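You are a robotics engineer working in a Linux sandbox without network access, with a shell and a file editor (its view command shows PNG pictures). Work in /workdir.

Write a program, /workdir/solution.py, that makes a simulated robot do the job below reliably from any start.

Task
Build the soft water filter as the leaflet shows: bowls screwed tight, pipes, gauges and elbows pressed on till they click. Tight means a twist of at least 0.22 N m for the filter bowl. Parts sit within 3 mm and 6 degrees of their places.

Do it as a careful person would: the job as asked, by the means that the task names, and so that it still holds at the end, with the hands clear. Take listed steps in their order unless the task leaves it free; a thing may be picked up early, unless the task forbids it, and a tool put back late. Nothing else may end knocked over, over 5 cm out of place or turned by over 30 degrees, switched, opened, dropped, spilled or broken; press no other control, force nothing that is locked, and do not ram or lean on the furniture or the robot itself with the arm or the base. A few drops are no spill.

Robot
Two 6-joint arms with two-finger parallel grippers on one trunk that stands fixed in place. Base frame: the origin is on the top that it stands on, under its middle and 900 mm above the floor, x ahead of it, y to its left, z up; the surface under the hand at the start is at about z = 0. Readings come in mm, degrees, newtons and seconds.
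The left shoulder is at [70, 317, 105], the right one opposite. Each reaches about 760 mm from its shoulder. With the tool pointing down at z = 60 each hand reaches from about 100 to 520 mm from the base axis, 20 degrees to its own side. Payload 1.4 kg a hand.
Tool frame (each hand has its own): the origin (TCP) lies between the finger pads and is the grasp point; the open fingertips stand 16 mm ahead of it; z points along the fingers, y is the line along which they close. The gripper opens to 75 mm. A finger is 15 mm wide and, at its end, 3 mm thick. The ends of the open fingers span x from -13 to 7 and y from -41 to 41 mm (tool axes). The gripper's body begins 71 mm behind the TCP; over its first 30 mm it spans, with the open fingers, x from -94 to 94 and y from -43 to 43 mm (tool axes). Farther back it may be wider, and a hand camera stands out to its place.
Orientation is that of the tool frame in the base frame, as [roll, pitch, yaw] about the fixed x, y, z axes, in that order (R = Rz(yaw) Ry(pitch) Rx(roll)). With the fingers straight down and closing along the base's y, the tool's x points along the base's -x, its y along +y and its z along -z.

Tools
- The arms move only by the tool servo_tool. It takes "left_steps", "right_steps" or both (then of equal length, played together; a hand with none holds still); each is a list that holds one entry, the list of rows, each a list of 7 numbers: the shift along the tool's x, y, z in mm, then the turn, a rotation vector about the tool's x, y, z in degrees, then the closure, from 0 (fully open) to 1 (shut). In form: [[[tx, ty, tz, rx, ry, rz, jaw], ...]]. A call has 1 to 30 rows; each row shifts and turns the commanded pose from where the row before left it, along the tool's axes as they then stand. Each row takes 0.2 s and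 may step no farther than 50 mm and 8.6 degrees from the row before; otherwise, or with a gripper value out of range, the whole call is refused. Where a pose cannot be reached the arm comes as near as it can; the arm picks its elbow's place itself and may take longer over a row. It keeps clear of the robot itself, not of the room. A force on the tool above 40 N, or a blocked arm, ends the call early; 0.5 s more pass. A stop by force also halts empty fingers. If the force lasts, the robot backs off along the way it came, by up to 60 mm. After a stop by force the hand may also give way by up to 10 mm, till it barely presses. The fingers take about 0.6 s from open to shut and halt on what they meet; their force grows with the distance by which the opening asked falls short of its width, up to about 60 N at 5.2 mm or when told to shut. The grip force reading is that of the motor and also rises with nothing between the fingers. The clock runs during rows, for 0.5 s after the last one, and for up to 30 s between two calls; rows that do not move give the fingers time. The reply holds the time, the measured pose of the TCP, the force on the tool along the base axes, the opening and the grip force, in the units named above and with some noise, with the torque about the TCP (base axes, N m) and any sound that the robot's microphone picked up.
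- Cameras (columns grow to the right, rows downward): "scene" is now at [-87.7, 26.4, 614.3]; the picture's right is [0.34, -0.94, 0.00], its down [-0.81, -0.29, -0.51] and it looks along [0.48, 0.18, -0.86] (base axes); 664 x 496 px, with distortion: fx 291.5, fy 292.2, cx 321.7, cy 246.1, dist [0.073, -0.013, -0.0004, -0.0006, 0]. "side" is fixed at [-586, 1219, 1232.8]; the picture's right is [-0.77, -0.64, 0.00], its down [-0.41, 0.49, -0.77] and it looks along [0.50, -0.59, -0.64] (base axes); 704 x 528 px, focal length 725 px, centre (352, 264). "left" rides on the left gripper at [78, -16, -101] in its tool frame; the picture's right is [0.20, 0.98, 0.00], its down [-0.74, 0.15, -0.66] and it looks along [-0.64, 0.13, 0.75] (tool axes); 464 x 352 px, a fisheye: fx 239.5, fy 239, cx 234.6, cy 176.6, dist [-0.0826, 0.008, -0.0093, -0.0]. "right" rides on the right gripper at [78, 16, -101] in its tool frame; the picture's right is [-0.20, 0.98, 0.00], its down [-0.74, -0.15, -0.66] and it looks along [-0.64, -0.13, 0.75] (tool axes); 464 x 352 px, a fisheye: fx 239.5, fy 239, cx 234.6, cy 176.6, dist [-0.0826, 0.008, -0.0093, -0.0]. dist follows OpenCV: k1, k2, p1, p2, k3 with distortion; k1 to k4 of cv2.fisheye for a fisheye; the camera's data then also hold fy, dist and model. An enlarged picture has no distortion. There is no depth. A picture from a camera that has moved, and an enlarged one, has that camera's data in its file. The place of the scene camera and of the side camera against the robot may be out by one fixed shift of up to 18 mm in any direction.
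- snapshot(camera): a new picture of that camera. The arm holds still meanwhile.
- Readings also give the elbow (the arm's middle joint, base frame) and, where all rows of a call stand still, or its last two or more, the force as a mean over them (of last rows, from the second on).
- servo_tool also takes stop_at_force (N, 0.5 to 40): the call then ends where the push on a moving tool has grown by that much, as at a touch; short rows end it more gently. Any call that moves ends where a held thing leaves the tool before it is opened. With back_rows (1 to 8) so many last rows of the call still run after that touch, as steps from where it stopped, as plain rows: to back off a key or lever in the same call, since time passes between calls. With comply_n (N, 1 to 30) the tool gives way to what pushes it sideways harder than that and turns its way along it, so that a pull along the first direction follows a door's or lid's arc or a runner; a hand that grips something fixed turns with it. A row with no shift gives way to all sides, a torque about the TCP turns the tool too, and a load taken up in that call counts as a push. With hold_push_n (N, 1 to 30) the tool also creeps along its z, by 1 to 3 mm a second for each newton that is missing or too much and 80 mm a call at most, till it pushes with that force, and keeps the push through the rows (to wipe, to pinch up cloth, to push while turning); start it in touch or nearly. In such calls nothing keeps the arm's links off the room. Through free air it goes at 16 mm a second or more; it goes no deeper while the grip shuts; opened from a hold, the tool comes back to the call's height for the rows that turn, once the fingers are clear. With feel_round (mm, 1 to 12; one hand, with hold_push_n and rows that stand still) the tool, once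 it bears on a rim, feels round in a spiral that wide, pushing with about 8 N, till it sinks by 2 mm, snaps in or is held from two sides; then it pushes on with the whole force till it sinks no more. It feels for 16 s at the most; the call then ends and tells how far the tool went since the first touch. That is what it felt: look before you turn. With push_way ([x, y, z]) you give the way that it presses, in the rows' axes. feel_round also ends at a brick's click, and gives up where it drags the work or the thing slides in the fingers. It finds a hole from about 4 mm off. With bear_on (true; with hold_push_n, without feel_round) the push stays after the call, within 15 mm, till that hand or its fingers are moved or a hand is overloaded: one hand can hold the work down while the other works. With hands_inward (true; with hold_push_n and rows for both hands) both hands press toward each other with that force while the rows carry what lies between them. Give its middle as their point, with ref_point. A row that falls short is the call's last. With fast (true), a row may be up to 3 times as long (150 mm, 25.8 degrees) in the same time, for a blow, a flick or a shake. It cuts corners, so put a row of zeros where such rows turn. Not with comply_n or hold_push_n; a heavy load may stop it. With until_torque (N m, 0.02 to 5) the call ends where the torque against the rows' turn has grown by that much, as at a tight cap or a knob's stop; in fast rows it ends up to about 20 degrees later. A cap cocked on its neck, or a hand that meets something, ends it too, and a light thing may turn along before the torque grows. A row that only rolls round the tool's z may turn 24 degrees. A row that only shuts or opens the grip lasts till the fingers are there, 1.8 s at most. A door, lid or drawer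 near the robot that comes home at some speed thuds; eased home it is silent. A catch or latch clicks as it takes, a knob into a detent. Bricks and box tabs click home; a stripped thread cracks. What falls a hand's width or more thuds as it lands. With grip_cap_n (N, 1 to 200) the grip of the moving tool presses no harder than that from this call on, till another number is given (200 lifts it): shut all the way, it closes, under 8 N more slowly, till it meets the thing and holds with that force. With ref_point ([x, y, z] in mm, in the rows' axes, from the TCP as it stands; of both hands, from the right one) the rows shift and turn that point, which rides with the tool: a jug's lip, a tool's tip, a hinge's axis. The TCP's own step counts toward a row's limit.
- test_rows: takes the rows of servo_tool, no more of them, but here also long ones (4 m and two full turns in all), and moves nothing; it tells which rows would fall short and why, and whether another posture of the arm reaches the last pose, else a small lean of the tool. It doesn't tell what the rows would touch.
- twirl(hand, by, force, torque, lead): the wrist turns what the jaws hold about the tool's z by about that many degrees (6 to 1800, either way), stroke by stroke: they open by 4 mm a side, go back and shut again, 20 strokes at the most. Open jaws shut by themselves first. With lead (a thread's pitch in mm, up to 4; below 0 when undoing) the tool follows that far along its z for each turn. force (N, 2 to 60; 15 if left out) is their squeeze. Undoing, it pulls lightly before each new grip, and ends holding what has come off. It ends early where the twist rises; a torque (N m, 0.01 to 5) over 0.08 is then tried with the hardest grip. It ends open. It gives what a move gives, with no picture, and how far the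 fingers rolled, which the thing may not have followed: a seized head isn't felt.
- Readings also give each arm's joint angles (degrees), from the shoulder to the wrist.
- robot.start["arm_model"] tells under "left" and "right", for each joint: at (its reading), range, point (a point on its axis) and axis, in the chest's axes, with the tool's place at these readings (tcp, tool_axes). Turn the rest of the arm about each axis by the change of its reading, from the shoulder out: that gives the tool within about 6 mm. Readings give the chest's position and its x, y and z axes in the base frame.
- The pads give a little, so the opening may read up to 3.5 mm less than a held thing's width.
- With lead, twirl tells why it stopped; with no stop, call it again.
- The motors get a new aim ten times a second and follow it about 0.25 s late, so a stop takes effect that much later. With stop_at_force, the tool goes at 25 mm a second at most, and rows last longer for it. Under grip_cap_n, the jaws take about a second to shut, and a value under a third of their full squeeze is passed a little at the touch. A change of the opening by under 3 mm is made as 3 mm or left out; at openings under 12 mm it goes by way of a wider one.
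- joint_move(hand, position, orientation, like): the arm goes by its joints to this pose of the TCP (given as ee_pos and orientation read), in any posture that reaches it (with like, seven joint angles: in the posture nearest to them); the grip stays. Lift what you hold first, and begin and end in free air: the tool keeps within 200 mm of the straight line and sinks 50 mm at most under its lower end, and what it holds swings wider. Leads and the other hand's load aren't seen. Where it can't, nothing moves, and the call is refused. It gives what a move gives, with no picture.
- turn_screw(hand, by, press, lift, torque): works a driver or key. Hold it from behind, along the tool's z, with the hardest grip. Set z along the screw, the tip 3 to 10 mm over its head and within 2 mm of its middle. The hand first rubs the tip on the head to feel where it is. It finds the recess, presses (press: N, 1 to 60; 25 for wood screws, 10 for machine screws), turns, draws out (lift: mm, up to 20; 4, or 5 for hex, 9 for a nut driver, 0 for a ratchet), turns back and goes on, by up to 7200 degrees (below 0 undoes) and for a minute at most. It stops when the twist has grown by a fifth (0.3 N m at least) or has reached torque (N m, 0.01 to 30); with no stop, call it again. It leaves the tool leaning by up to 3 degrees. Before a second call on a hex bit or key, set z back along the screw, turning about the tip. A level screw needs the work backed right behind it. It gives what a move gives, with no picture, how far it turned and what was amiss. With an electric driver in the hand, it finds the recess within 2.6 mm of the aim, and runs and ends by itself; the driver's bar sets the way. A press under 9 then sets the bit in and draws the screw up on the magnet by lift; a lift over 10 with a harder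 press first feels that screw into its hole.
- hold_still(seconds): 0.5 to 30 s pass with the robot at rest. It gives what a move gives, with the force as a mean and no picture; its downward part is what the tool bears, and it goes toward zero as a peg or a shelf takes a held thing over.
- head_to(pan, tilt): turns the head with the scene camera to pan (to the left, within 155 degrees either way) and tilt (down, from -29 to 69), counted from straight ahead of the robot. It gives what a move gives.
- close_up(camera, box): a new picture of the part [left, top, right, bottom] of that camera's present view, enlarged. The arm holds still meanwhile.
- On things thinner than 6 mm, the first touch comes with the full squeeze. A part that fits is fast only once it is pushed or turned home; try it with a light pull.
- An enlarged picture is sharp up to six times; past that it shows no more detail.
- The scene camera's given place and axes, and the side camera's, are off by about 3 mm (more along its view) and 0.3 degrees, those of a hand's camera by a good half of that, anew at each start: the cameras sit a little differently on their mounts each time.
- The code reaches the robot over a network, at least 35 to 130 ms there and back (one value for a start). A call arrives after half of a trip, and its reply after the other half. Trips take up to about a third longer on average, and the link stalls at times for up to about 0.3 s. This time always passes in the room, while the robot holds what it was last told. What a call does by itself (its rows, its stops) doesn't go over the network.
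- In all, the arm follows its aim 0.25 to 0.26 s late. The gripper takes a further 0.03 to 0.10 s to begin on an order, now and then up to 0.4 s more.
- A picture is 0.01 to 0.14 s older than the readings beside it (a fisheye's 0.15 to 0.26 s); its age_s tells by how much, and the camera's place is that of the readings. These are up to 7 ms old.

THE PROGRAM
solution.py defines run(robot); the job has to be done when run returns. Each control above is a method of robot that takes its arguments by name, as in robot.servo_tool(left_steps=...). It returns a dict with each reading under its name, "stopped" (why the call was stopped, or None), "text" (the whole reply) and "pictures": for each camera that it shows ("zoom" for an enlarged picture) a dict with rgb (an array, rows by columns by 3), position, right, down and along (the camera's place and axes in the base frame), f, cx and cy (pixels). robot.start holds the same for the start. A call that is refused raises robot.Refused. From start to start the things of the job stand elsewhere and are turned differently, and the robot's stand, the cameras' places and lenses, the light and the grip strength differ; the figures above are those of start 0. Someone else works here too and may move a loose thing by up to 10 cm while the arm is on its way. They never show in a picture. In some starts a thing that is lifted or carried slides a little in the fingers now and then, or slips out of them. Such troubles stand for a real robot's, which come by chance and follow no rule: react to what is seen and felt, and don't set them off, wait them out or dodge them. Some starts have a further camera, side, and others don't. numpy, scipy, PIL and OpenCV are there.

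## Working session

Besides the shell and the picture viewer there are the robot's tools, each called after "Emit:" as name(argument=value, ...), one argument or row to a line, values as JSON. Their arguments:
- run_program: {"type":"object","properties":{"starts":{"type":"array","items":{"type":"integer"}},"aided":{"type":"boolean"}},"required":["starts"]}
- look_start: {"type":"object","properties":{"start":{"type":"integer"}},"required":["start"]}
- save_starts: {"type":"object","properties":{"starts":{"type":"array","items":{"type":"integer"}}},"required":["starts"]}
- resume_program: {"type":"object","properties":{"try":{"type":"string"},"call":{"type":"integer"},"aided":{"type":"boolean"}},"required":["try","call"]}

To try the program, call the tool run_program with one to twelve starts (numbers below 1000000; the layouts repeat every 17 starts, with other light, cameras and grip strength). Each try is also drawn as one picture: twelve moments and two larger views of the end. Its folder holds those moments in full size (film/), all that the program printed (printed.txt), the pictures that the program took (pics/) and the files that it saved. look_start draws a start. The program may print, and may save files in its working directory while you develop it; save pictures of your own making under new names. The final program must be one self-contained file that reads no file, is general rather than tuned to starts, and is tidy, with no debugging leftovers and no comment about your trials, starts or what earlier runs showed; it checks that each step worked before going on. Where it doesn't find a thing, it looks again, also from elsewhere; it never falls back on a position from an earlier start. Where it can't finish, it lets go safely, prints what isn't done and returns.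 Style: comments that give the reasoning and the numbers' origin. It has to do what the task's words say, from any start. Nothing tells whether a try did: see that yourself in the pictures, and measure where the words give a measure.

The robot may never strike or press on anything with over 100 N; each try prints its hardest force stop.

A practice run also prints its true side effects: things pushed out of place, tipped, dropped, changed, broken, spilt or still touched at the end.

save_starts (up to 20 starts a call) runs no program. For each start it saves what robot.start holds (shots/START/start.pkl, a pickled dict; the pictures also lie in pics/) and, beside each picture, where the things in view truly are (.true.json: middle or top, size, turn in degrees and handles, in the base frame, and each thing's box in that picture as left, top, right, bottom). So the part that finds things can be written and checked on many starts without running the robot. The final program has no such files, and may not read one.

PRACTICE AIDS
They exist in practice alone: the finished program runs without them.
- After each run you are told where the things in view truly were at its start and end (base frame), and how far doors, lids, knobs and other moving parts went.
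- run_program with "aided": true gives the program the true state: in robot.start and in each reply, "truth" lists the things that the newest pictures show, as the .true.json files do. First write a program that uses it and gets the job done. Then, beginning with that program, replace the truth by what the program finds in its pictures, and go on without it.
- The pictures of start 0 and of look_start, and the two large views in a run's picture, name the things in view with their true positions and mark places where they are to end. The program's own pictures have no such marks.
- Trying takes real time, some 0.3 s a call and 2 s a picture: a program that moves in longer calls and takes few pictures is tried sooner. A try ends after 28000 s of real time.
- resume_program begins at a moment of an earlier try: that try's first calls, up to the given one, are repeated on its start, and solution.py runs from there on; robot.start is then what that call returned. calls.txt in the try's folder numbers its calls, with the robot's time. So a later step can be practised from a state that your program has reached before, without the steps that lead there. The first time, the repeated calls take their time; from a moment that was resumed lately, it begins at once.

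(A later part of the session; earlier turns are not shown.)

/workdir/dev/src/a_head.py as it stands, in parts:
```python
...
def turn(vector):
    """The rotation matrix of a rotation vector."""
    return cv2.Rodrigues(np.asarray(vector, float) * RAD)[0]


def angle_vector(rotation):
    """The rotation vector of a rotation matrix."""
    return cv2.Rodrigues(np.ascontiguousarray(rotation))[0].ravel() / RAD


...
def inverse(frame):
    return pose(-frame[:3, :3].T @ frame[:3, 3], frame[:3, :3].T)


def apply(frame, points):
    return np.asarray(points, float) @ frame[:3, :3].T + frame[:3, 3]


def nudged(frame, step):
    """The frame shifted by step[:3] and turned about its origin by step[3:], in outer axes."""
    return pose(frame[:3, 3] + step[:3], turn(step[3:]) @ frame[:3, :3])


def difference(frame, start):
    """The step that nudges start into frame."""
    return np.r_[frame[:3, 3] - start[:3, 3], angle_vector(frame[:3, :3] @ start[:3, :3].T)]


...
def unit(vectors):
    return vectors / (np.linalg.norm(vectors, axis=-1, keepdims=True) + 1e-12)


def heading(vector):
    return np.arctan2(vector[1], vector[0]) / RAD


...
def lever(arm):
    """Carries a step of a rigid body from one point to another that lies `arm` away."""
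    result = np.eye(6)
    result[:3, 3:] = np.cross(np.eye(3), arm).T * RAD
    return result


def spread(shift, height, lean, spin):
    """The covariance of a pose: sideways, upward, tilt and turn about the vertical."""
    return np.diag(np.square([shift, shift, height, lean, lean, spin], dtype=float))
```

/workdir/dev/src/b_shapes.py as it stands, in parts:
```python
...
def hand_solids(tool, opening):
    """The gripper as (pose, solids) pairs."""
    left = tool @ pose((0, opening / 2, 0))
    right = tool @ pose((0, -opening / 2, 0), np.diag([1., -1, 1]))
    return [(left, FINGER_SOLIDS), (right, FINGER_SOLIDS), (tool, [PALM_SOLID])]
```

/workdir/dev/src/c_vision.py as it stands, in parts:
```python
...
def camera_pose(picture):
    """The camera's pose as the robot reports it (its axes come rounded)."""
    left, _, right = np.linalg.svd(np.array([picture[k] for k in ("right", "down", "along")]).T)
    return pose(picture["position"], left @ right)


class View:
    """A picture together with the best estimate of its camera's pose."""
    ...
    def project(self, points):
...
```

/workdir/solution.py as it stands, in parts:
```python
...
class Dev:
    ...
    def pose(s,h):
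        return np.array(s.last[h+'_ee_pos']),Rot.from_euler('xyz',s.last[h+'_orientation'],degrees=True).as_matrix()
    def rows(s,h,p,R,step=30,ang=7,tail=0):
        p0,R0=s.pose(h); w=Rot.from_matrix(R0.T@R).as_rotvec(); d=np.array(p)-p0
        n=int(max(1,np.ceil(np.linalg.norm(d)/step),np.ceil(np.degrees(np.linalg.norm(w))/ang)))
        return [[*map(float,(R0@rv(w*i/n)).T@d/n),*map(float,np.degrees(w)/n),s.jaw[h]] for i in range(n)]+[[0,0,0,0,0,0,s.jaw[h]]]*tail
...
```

View /workdir/m.png

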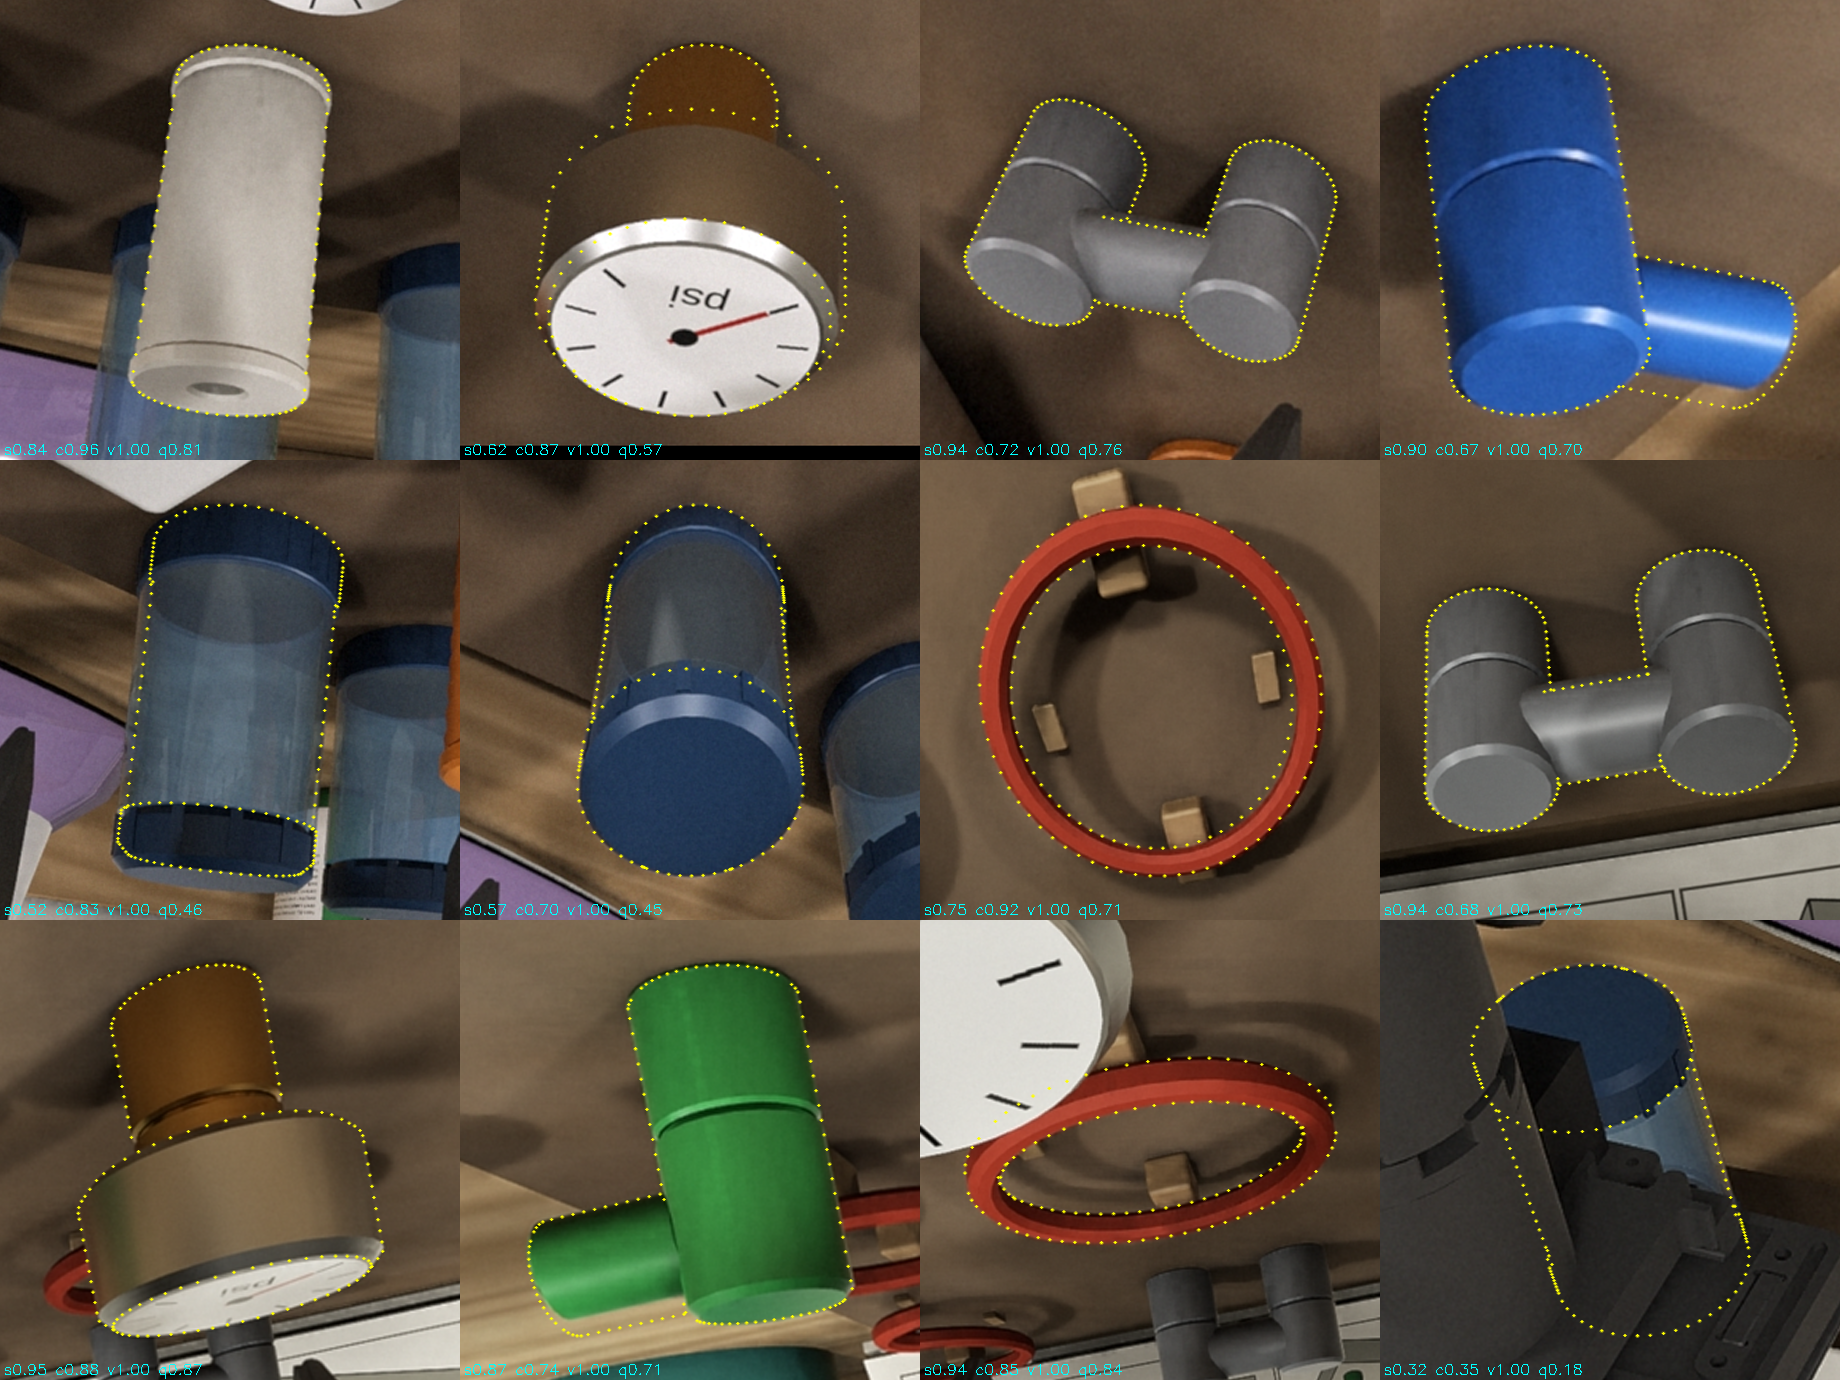

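```bash
cd /workdir/dev/src; cat > d_arm.py <<'EOF'
# ---------------------------------------------------------------------------
# The arms
# ---------------------------------------------------------------------------

class Trouble(Exception):
    """A step did not go as meant; the caller may look again and repeat it."""


def hand_pose(place, yaw, pitch):
    """Fingers down, leaning by pitch toward the heading yaw; the camera is on the near side."""
    return pose(place, turn(yaw * UP) @ turn(-pitch * Y_AXIS) @ np.diag([-1., 1, -1]))


class Arm:
    """One arm: its kinematics, how its readings err, and its motion.

    The readings are up to 6 degrees off, so a Kalman filter learns from the hand camera's views
    of the block: six joint offsets, the sag of three joints, the place of the base, and a rest
    that only holds near the posture in which it was seen.
    """

    JOINTS = [0, 1, 3, 4, 5, 6]  # the third of the seven readings is a placeholder
    OFFSETS, SAG, BASE, REST = slice(0, 6), slice(6, 9), slice(9, 15), slice(15, 24)
    PRIOR = np.array([1.5, 1.5, 1.5, 2.5, 2.5, 2.5, 0.15, 0.2, 1, 12, 12, 12, 0.4, 0.4, 0.1,
                      0.1, 0.1, 0.1, 0.15, 0.15, 0.15, 0.4, 0.4, 0.4])
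    # From pressing on the block: N m per degree, and the degrees that friction holds a joint back.
    STIFFNESS = np.array([1.4, 1.4, 1.4, 0.175, 0.175, 0.175])
    FRICTION = np.array([0.22, 0.5, 0.5, 0.3, 0.3, 0.3])
    FULL_OPENING = 75.0

    def __init__(self, robot, side):
        self.robot, self.side = robot, side
        model, chest = robot.start["arm_model"][side], np.array(robot.start["chest position"])
        self.rest_joints = np.array(model["at"])[self.JOINTS]
        self.limits = np.array(model["range"])[self.JOINTS]
        self.pivots = np.array(model["point"])[self.JOINTS] + chest
        self.axes = unit(np.array(model["axis"])[self.JOINTS])
        left, _, right = np.linalg.svd(np.array(model["tool_axes"]).T)
        self.rest_tool = pose(model["tcp"] + chest, left @ right)
        self.base = self.pivots[0] * (1, 1, 0)
        self.lens = robot.start["pictures"][side]
        self.read_mount = self.mount = inverse(self.rest_tool) @ camera_pose(self.lens)
        self.errors, self.covariance = np.zeros(len(self.PRIOR)), np.diag(self.PRIOR ** 2)
        self.joints, self.lag = self.rest_joints, np.zeros(6)  # lag: commanded less read angles
        self.opening, self.balance, self.sounds = self.FULL_OPENING, np.ones(3), ""
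        self.reading, self.holding = robot.start, None

    # ----- kinematics

    def chain(self, joints):
        """The tool's pose, and the joints' pivots and axes."""
        frame, pivots, axes = np.eye(4), [], []
        for pivot, axis, angle in zip(self.pivots, self.axes, joints - self.rest_joints):
            pivots.append(apply(frame, pivot))
            axes.append(frame[:3, :3] @ axis)
            rotation = turn(axis * angle)
            frame = frame @ pose(pivot - rotation @ pivot, rotation)
        return frame @ self.rest_tool, np.array(pivots), np.array(axes)

    @staticmethod
    def jacobian(point, pivots, axes):
        return np.vstack([np.cross(axes, point - pivots).T * RAD, axes.T])

    def loads(self, joints):
        """Rough gravity torques; the filter learns their scale."""
        tool, pivots, axes = self.chain(joints)
        centres = np.array([pivots[1:3].mean(0), pivots[2:4].mean(0), pivots[3], pivots[4],
                            apply(tool, (-40, 0, -110))])
        weights = np.outer([0.009, 0.009, 0.004, 0.004, 0.007], -UP)  # N, scaled from mm to m
        return np.array([np.cross(centres[j - 1:] - pivots[j], weights[j - 1:]).sum(0) @ axes[j]
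                         for j in (1, 2, 3)])

    def corrections(self, joints):
        """What to add to the read angles, and the frame in which the arm then stands."""
        rest, base = self.errors[self.REST], self.errors[self.BASE]
        angles = self.errors[self.OFFSETS] + rest[:6]
        angles[1:4] += self.errors[self.SAG] * self.loads(joints)
        return angles, nudged(pose(self.base), base + np.r_[rest[6:], 0, 0, 0]) @ pose(-self.base)

    def tool_at(self, joints):
        angles, stand = self.corrections(joints)
        return stand @ self.chain(joints + angles)[0]

    @property
    def tool(self):
        """Where the tool truly is, as far as is known."""
        return self.tool_at(self.joints)

    def solve(self, goal, seed=None):
        """The readings at which the tool is truly at the goal, or None."""
        if seed is None:  # a bent arm that faces the goal
            seed = np.array([0, 15, 90, 60, 90, 0.])
            facing = heading(self.chain(seed)[0][:3, 3] - self.base)
            seed[0] = (heading(goal[:3, 3] - self.base) - facing) * self.axes[0, 2]
        joints, weights = seed.copy(), np.array([1, 1, 1, 4, 4, 4.])  # a degree counts as 4 mm
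        for _ in range(2):
            angles, stand = self.corrections(joints)
            aim = inverse(stand) @ goal
            for _ in range(20):
                tool, pivots, axes = self.chain(joints + angles)
                miss = difference(aim, tool) * weights
                if np.abs(miss).max() < 0.02:
                    break
                slope = self.jacobian(tool[:3, 3], pivots, axes) * weights[:, None]
                step = np.linalg.solve(slope.T @ slope + 0.01 * np.eye(6), slope.T @ miss)
                joints += step * min(1, 30 / np.abs(step).max())
            else:
                return None
        return joints

    def room(self, joints):
        """Degrees to the nearest joint limit, a nearly straight elbow counting as one."""
        if joints is None:
            return -90.0
        to_limits = np.minimum(joints - self.limits[:, 0], self.limits[:, 1] - joints)
        return min(to_limits.min(), joints[2] - 22)

    # ----- what the camera teaches

    def sensitivity(self, point):
        """How the hand's pose about a point depends on each error."""
        angles, stand = self.corrections(self.joints)
        _, pivots, axes = self.chain(self.joints + angles)
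        slope = self.jacobian(point, apply(stand, pivots), axes @ stand[:3, :3].T)
        return np.hstack([slope, slope[:, 1:4] * self.loads(self.joints), lever(point - self.base),
                          slope, np.eye(6)[:, :3]])

    def doubt(self, point):
        """The covariance of the hand's pose about a point."""
        slope = self.sensitivity(point)
        return slope @ self.covariance @ slope.T

    def learn(self, fit, true_frame):
        """Corrects the errors by a fit of something whose true pose is known."""
        slope = self.sensitivity(true_frame[:3, 3])
        doubt = slope @ self.covariance @ slope.T
        gain = self.covariance @ slope.T @ np.linalg.inv(doubt)
        self.errors = self.errors + gain @ difference(true_frame, fit.frame)
        left = np.linalg.inv(np.linalg.inv(doubt) + fit.information)
        self.covariance = self.covariance - gain @ (doubt - left) @ gain.T

    def take_reading(self, tool, joints):
        """Sharpens joint readings (to 0.1 degree) by the tool's pose (to 0.1 mm)."""
        guess, pivots, axes = self.chain(joints)
        weights = np.array([0.5, 0.5, 0.5, 1, 1, 1])
        slope = self.jacobian(guess[:3, 3], pivots, axes) * weights[:, None]
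        joints = joints + np.linalg.solve(slope.T @ slope + 0.3 * np.eye(6),
                                          slope.T @ (difference(tool, guess) * weights))
        moved = joints - self.joints
        keep = np.ones(len(self.errors))
        keep[self.REST] = np.exp(-np.abs(moved).max() / 15 - 0.02)
        self.errors = self.errors * keep
        self.covariance = self.covariance * np.outer(keep, keep) + np.diag((1 - keep ** 2) * self.PRIOR ** 2)
        self.joints, self.lag = joints, self.lag - moved

    def picture(self, points=None, border=0.0):
        """A picture from the hand: the whole view, or enlarged to just hold the points."""
        picture = take_picture(self.robot, self.side, View(self.lens, self.tool @ self.mount), points, border)
        self.take_reading(camera_pose(picture) @ inverse(self.read_mount), self.joints)
        return picture

    def views(self, pictures):
        return [View(picture, self.tool @ self.mount, self.balance) for picture in pictures]

    # ----- motion

    @property
    def width(self):
        return self.reading[self.side + "_width"]

    @property
    def twist(self):
        """The torque on the tool about the vertical."""
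        return self.reading[self.side + "_wrist_torque"][2]

    def send(self, rows, **options):
        reply = self.robot.servo_tool(**{self.side + "_steps": [rows]}, **options)
        roll, pitch, yaw = reply[self.side + "_orientation"]
        rotation = turn(yaw * UP) @ turn(pitch * Y_AXIS) @ turn(roll * X_AXIS)
        self.reading = reply
        self.sounds += "".join(line for line in reply["text"].splitlines() if "heard" in line or "sound" in line)
        self.take_reading(pose(reply[self.side + "_ee_pos"], rotation),
                          np.array(reply[self.side + "_joint angles"])[self.JOINTS])
        if reply["stopped"] or "out of reach" in reply["text"]:
            self.lag = np.zeros(6)  # the robot has set its aim anew
            raise Trouble(f"the {self.side} arm was stopped: {reply['stopped'] or 'out of reach'}")

    def command(self, aims, pause=0):
        """Plays commanded joint angles, one set a row, and then rests for some rows."""
        closure = 1 - self.opening / self.FULL_OPENING
        aims = list(aims) + [aims[-1]] * pause
        for first in range(0, len(aims), 30):
            batch = [self.joints + self.lag] + aims[first:first + 30]
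            frames = [self.chain(aim)[0] for aim in batch]
            steps = [inverse(before) @ after for before, after in zip(frames, frames[1:])]
            self.lag = batch[-1] - self.joints
            self.send([[*step[:3, 3].tolist(), *angle_vector(step[:3, :3]).tolist(), closure] for step in steps])

    def follow(self, path, speed=25.0, wrench=None, pause=2):
        """Moves along a list of joint readings, at most `speed` mm a row, easing in and out.

        Each joint is aimed past its goal by its friction. A wrench (N and N m at the tool's
        origin) is added as the stretch of the joints' springs that gives it.
        The pause lets the arm settle, since a picture is up to 0.26 s old.
        """
        path = np.array([self.joints, *path])
        frames = [self.chain(joints)[0] for joints in path]
        steps = np.array([difference(after, before) for before, after in zip(frames, frames[1:])])
        sizes = np.maximum(np.linalg.norm(steps[:, :3], axis=1), 5 * np.linalg.norm(steps[:, 3:], axis=1))
        marks = np.r_[0, np.cumsum(sizes + 1e-6)]
        count = int(np.ceil(1.5 * marks[-1] / speed))
        shares = np.linspace(0, 1, count + 1)
        shares = shares ** 2 * (3 - 2 * shares)
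        goals = np.array([np.interp(shares * marks[-1], marks, column) for column in path.T]).T
        stretch = np.zeros(6)
        if wrench is not None:
            tool, pivots, axes = self.chain(path[-1])
            slope = self.jacobian(tool[:3, 3], pivots, axes)
            stretch = slope.T @ (wrench * np.repeat([1e-3 / RAD, 1], 3)) / self.STIFFNESS
        friction, aims = self.lag.clip(-self.FRICTION, self.FRICTION), []
        extra = self.lag - friction
        for share, before, goal in zip(shares[1:], goals, goals[1:]):
            # Moves under 0.1 degree get only part of the allowance: it would overshoot them.
            friction = (friction + 5 * (goal - before)).clip(-self.FRICTION, self.FRICTION)
            aims.append(goal + friction + (1 - share) * extra + share * stretch)
        self.command(aims, pause)
        if wrench is None and np.abs(self.lag).max() < 2:
            self.lag = self.lag.clip(-self.FRICTION, self.FRICTION)  # in free air the rest is sag

    def line(self, goal, start=None, seed=None):
        """Joint readings along the straight way to a pose, or None if the arm can't follow it."""
        start, joints = (self.tool, self.joints) if start is None else (start, seed)
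        step = difference(goal, start)
        count = int(max(np.linalg.norm(step[:3]) / 15, np.linalg.norm(step[3:]) / 5)) + 1
        path = []
        for number in range(1, count + 1):
            joints = self.solve(nudged(start, step * number / count), joints)
            if self.room(joints) < 0.5 and self.room(joints) < self.room(self.joints):
                return None
            path.append(joints)
        return path

    def move(self, goal, speed=25.0, wrench=None, pause=2):
        """One straight move."""
        path = self.line(goal)
        if path is None:
            raise Trouble(f"the {self.side} arm can't reach there")
        self.follow(path, speed, wrench, pause)

    def settle(self, goal, tolerance=0.6, tries=4, speed=15.0):
        """Moves to a pose, and corrects till the readings say that it is there."""
        for _ in range(tries):
            self.move(goal, speed)
            miss = difference(goal, self.tool)
            if np.linalg.norm(miss * (1, 1, 0.5, 0.7, 0.7, 0.3)) < tolerance:
                break
        if np.linalg.norm(miss[:3]) > 6:
            raise Trouble(f"something holds the {self.side} hand back")

    def set_fingers(self, opening, force=200):
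        self.opening = float(np.clip(opening, 0, self.FULL_OPENING))
        row = [0.] * 6 + [1 - self.opening / self.FULL_OPENING]
        self.send([row] * 4, grip_cap_n=force)


def take_picture(robot, camera, whole, points=None, border=0.0):
    """A snapshot, or a close-up of the points and a border (mm); `whole` is the camera's view."""
    if points is None:
        return robot.snapshot(camera=camera)["pictures"][camera]
    pixels = whole.project(points)
    scale = whole.picture["f"] / np.linalg.norm(points - whole.frame[:3, 3], axis=1).min()
    low, high = pixels.min(0) - border * scale, pixels.max(0) + border * scale
    half = np.maximum(high - low, whole.size.max() / 6) / 2  # no sharper beyond six times
    middle = ((low + high) / 2).clip(20, whole.size - 20)
    corners = np.r_[(middle - half).clip(min=0), (middle + half).clip(max=whole.size)]
    return robot.close_up(camera=camera, box=corners.round().astype(int).tolist())["pictures"]["zoom"]


EOF
cd ..; cat > wrap.py <<'EOF'

# ---- dev wrapper
import pickle, time, traceback
np.set_printoptions(precision=1,suppress=True,linewidth=200)
class Logger:
    def __init__(s,robot): s._r=robot; s.start=robot.start; s.Refused=robot.Refused; s.log=[('start',{},robot.start,{})]
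    def __getattr__(s,name):
        def f(**k):
            r=getattr(s._r,name)(**k); s.log.append((name,k,r,{}))
            extra=[l for l in r['text'].split('\n') if not l.startswith(('left_','right_','chest','head pan','clock','left joints','right joints')) and 'times; it has' not in l and l!='taken']
            if extra or r.get('stopped'): print('   !',len(s.log)-1,name,r.get('stopped'),extra)
            return r
        return f
    def note(s,**k): s.log[-1][3].update(k)
    def save(s): pickle.dump(s.log,open('log.pkl','wb'))
EOF
cat > e6.py <<'EOF'
def run(robot):
    R=Logger(robot)
    try: main(R)
    except Exception: traceback.print_exc()
    R.save()
def main(R):
    B=[t for t in R.start['truth'] if t['name']=='filter block'][0]
    Bf=pose(B['centre'][:2]+[37],turn((0,0,B['yaw']+90)))
    A={h:Arm(R,h) for h in('left','right')}
    K=lambda x,y,z: apply(Bf,(x-335,y-180,z-37))
    def go(h,at,yaw,pitch,learn=True):
        a=A[h]; g=hand_pose(K(*at),yaw,pitch); q=a.solve(g)
        if a.room(q)<2: print('skip',at); return
        a.follow([q]); e1=difference(a.tool,g); a.settle(g,tries=1); e2=difference(a.tool,g)
        p=a.picture(); pr=a.doubt(Bf[:3,3])+spread(.3,.3,.1,.1); f=Fit(a.views([p]),BLOCK,Bf,pr,hand_solids(a.tool,a.width))
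        d=difference(f.frame,Bf); tcp=lever(a.tool[:3,3]-Bf[:3,3])@d
        if f.quality>.4: a.learn(f,Bf)
        R.note(joints=a.joints,cam=a.tool@a.mount,tool=a.tool,ok=f.quality>.4,meas=Bf@inverse(f.frame)@f.views[0].frame,info=f.information,Bf=Bf)
        print(h[0],at,'e1',e1[:3],'e2',e2[:3],'inn',tcp,'q%.2f s%.2f n%d'%(f.quality,f.support,f.count))
    def zoom(h,at,r):
        a=A[h]; a.picture(K(*at)[None],r); R.note(cam=a.tool@a.mount,tool=a.tool,at=K(*at))
    def scene():
        p=R.start['pictures']['scene']; v=View(p,camera_pose(p))
        for y in(480,180,-160): take_picture(R,'scene',v,np.array([K(x,y+s,z) for x in(190,500) for s in(-170,170) for z in(9,70)]))
    a=A['left']; a.follow([a.solve(hand_pose((200,480,190),40,15))])
    go('right',(260,-260,170),10,15)
    scene()
    go('left',(300,280,180),-10,20); go('left',(340,190,150),-20,10); zoom('left',(340,190,150),50)
    go('left',(330,130,110),-70,5); go('left',(350,200,120),30,25); go('left',(330,290,110),0,0); go('left',(300,220,100),0,40)
    go('left',(330,340,170),10,20)
    go('left',(390,420,150),20,18)
    for y in(395,480): zoom('left',(445,y,55),70); zoom('left',(350,y,47),60)
    go('left',(370,520,150),20,18); zoom('left',(350,565,47),60); zoom('left',(445,565,55),70)
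    go('left',(270,480,130),10,10)
    go('left',(260,480,85),0,5)
    for at in((250,402,25),(250,480,25),(250,555,25)): zoom('left',at,40)
    go('left',(215,480,90),-10,25)
    for at in((250,402,25),(250,480,25),(250,555,25)): zoom('left',at,40)
    zoom('left',(350,480,47),60); zoom('left',(445,480,55),70)
    go('left',(200,420,190),20,20)
    go('right',(280,-60,150),45,20); go('right',(300,50,120),50,20); zoom('right',(300,50,120),50); go('right',(330,90,110),70,30); go('right',(290,40,100),10,15); go('right',(290,0,100),90,20)
    go('right',(350,-170,100),25,15); zoom('right',(340,-155,19),45); zoom('right',(440,-150,25),40); zoom('right',(340,-240,19),45)
    go('right',(250,-200,90),25,10); zoom('right',(250,-160,25),40); zoom('right',(250,-235,25),40); zoom('right',(340,-155,19),45)
EOF
cat src/*.py wrap.py e6.py > ../solution.py
```

```text
(no output)
```

Emit:
run_program(
  starts=[3],
  aided=true,
)

```text
start 3: the program ran to its end; ended at 107 s after 90 calls; force stops 0; side effects: none; picture: runs/008_start3/film.png
truly, at the start (base frame, mm): filter block middle [335.0, 180.0, 35.0], turned -90.0 degrees; sealing ring middle [340.0, -155.0, 19.0], turned -90.0 degrees; sediment cartridge middle [350.0, 480.0, 47.0], turned -90.0 degrees; sealing ring middle [340.0, -240.0, 19.0], turned -90.0 degrees; carbon cartridge middle [350.0, 565.0, 47.0], turned -90.0 degrees; sealing ring middle [440.0, -240.0, 19.0], turned -90.0 degrees; resin cartridge middle [350.0, 395.0, 47.0], turned -90.0 degrees; filter bowl middle [445.0, 395.0, 55.0], turned -90.0 degrees; filter bowl middle [445.0, 480.0, 55.0], turned -90.0 degrees; filter bowl middle [445.0, 565.0, 55.0], turned -90.0 degrees; inlet elbow middle [250.0, 558.0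, 26.0], turned -90.0 degrees; outlet elbow middle [250.0, -238.0, 26.0], turned -90.0 degrees; pressure gauge middle [250.0, 480.0, 27.0], turned -90.0 degrees; link pipe middle [250.0, 402.0, 25.0], turned -90.0 degrees; pressure gauge middle [250.0, -160.0, 27.0], turned -90.0 degrees; link pipe middle [440.0, -150.0, 25.0], turned -90.0 degrees
truly, at the end (base frame, mm): filter block middle [335.0, 180.0, 35.0], turned -90.0 degrees; sealing ring middle [340.0, -155.0, 19.0], turned -90.0 degrees; sediment cartridge middle [350.0, 480.0, 47.0], turned -90.0 degrees; sealing ring middle [340.0, -240.0, 19.0], turned -90.0 degrees; carbon cartridge middle [350.0, 565.0, 47.0], turned -90.0 degrees; sealing ring middle [440.0, -240.0, 19.0], turned -90.0 degrees; resin cartridge middle [350.0, 395.0, 47.0], turned -90.0 degrees; filter bowl middle [445.0, 395.0, 55.0], turned -90.0 degrees; filter bowl middle [445.0, 480.0, 55.0], turned -90.0 degrees; filter bowl middle [445.0, 565.0, 55.0], turned -90.0 degrees; inlet elbow middle [250.0, 558.0, 26.0], turned -90.0 degrees; outlet elbow middle [250.0, -238.0, 26.0], turned -90.0 degrees; pressure gauge middle [250.0, 480.0, 27.0], turned -90.0 degrees; link pipe middle [250.0, 402.0, 25.0], turned -90.0 degrees; pressure gauge middle [250.0, -160.0, 27.0], turned -90.0 degrees; link pipe middle [440.0, -150.0, 25.0], turned -90.0 degrees
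r (260, -260, 170) e1 [-0.3 -0.7  0.3] e2 [-0.6  0.1 -0.7] inn [ 2.7  0.9 -6.1 -1.1  2.1  0.2] q0.61 s0.94 n178
l (300, 280, 180) e1 [-1.1  0.9  0.4] e2 [-0.1 -0.4 -1. ] inn [ 1.9 -2.3  3.6 -2.1 -1.2  1. ] q0.85 s0.97 n473
l (340, 190, 150) e1 [-0.3 -1.2 -0.5] e2 [ 0.6 -0.1 -0.1] inn [-1.  -1.  -1.2 -0.2  0.   0.2] q0.88 s0.97 n478
l (330, 130, 110) e1 [-0.2 -0.3 -1.6] e2 [-0.3  0.6 -0.6] inn [-0.5 -0.7  0.8 -0.3 -0.1 -0.1] q0.94 s0.99 n278
l (350, 200, 120) e1 [-0.2 -2.   0.7] e2 [ 0.6 -1.1  0.5] inn [ 0.6  0.7  0.2  0.  -0.1  0.3] q0.90 s0.96 n297
l (330, 290, 110) e1 [-1.   2.  -0.3] e2 [-0.2 -0.4  0.7] inn [-1.4 -0.1 -1.   0.   0.3 -0.2] q0.91 s0.99 n412
l (300, 220, 100) e1 [0.4 0.7 0.9] e2 [-0.6 -0.7 -0.4] inn [-0.  -0.5  1.1 -0.  -0.1  0. ] q0.85 s0.95 n406
l (330, 340, 170) e1 [-0.1  0.2 -0.6] e2 [0.6 0.6 0.3] inn [ 0.2  0.8 -0.1  0.1 -0.   0.1] q0.75 s0.99 n189
l (390, 420, 150) e1 [-0.1 -0.7 -0. ] e2 [ 0.7  0.2 -0.2] inn [ 0.2 -0.3  0.4 -0.  -0.1 -0. ] q0.06 s1.00 n18
l (370, 520, 150) e1 [ 0.  -1.   0.6] e2 [-0.4  0.  -0.8] inn [0. 0. 0. 0. 0. 0.] q0.00 s0.00 n0
l (270, 480, 130) e1 [ 0.3  0.  -0.2] e2 [-0.2 -1.2  0.3] inn [ 0.5  0.6  0.4  0.4  0.  -0.1] q0.49 s0.96 n133
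l (260, 480, 85) e1 [ 0.2  0.9 -0.4] e2 [0.3 0.  0. ] inn [ 0.3  0.2  0.1  0.2 -0.  -0. ] q0.52 s0.89 n135
l (215, 480, 90) e1 [-0.6  1.1  0.1] e2 [-0.   0.4  0.1] inn [ 0.5  0.9  0.7  0.2 -0.1  0.1] q0.67 s0.86 n303
l (200, 420, 190) e1 [1.2 0.6 0.3] e2 [ 0.  -0.1  1.5] inn [ 0.7  0.   0.4  0.1 -0.  -0.1] q0.73 s0.93 n227
r (280, -60, 150) e1 [-1.2 -1.7 -0.4] e2 [ 0.2  0.3 -1. ] inn [ 1.1 -3.6  5.4  0.6 -0.  -0. ] q0.68 s0.90 n255
r (300, 50, 120) e1 [ 2.7 -0.4  0.3] e2 [-1.1  2.   0.7] inn [-1.5 -0.7  0.5 -0.1  0.2 -0.1] q0.81 s0.95 n336
r (330, 90, 110) e1 [-1.7  0.9  0.7] e2 [-0.6  0.4 -0.4] inn [ 1.4 -0.5 -0.3  0.   0.1 -0.3] q0.85 s0.96 n323
r (290, 40, 100) e1 [ 2.9  1.1 -0.3] e2 [-0.8 -0.7 -0.2] inn [-0.9 -0.2  0.9 -0.1  0.1  0.1] q0.86 s0.97 n392
r (290, 0, 100) e1 [-1.6 -0.8 -1.3] e2 [-0.3 -0.6 -1. ] inn [ 1.6 -0.4  0.1  0.  -0.1 -0.2] q0.76 s0.90 n358
r (350, -170, 100) e1 [1.7 0.2 0.2] e2 [1.2 0.4 0.3] inn [ 0.3  0.5 -0.1 -0.   0.1  0. ] q0.75 s0.90 n209
r (250, -200, 90) e1 [1.2 0.7 1.1] e2 [-0.8 -1.  -0.7] inn [ 0.7 -0.   0.3 -0.  -0.1 -0.1] q0.68 s0.95 n327
```

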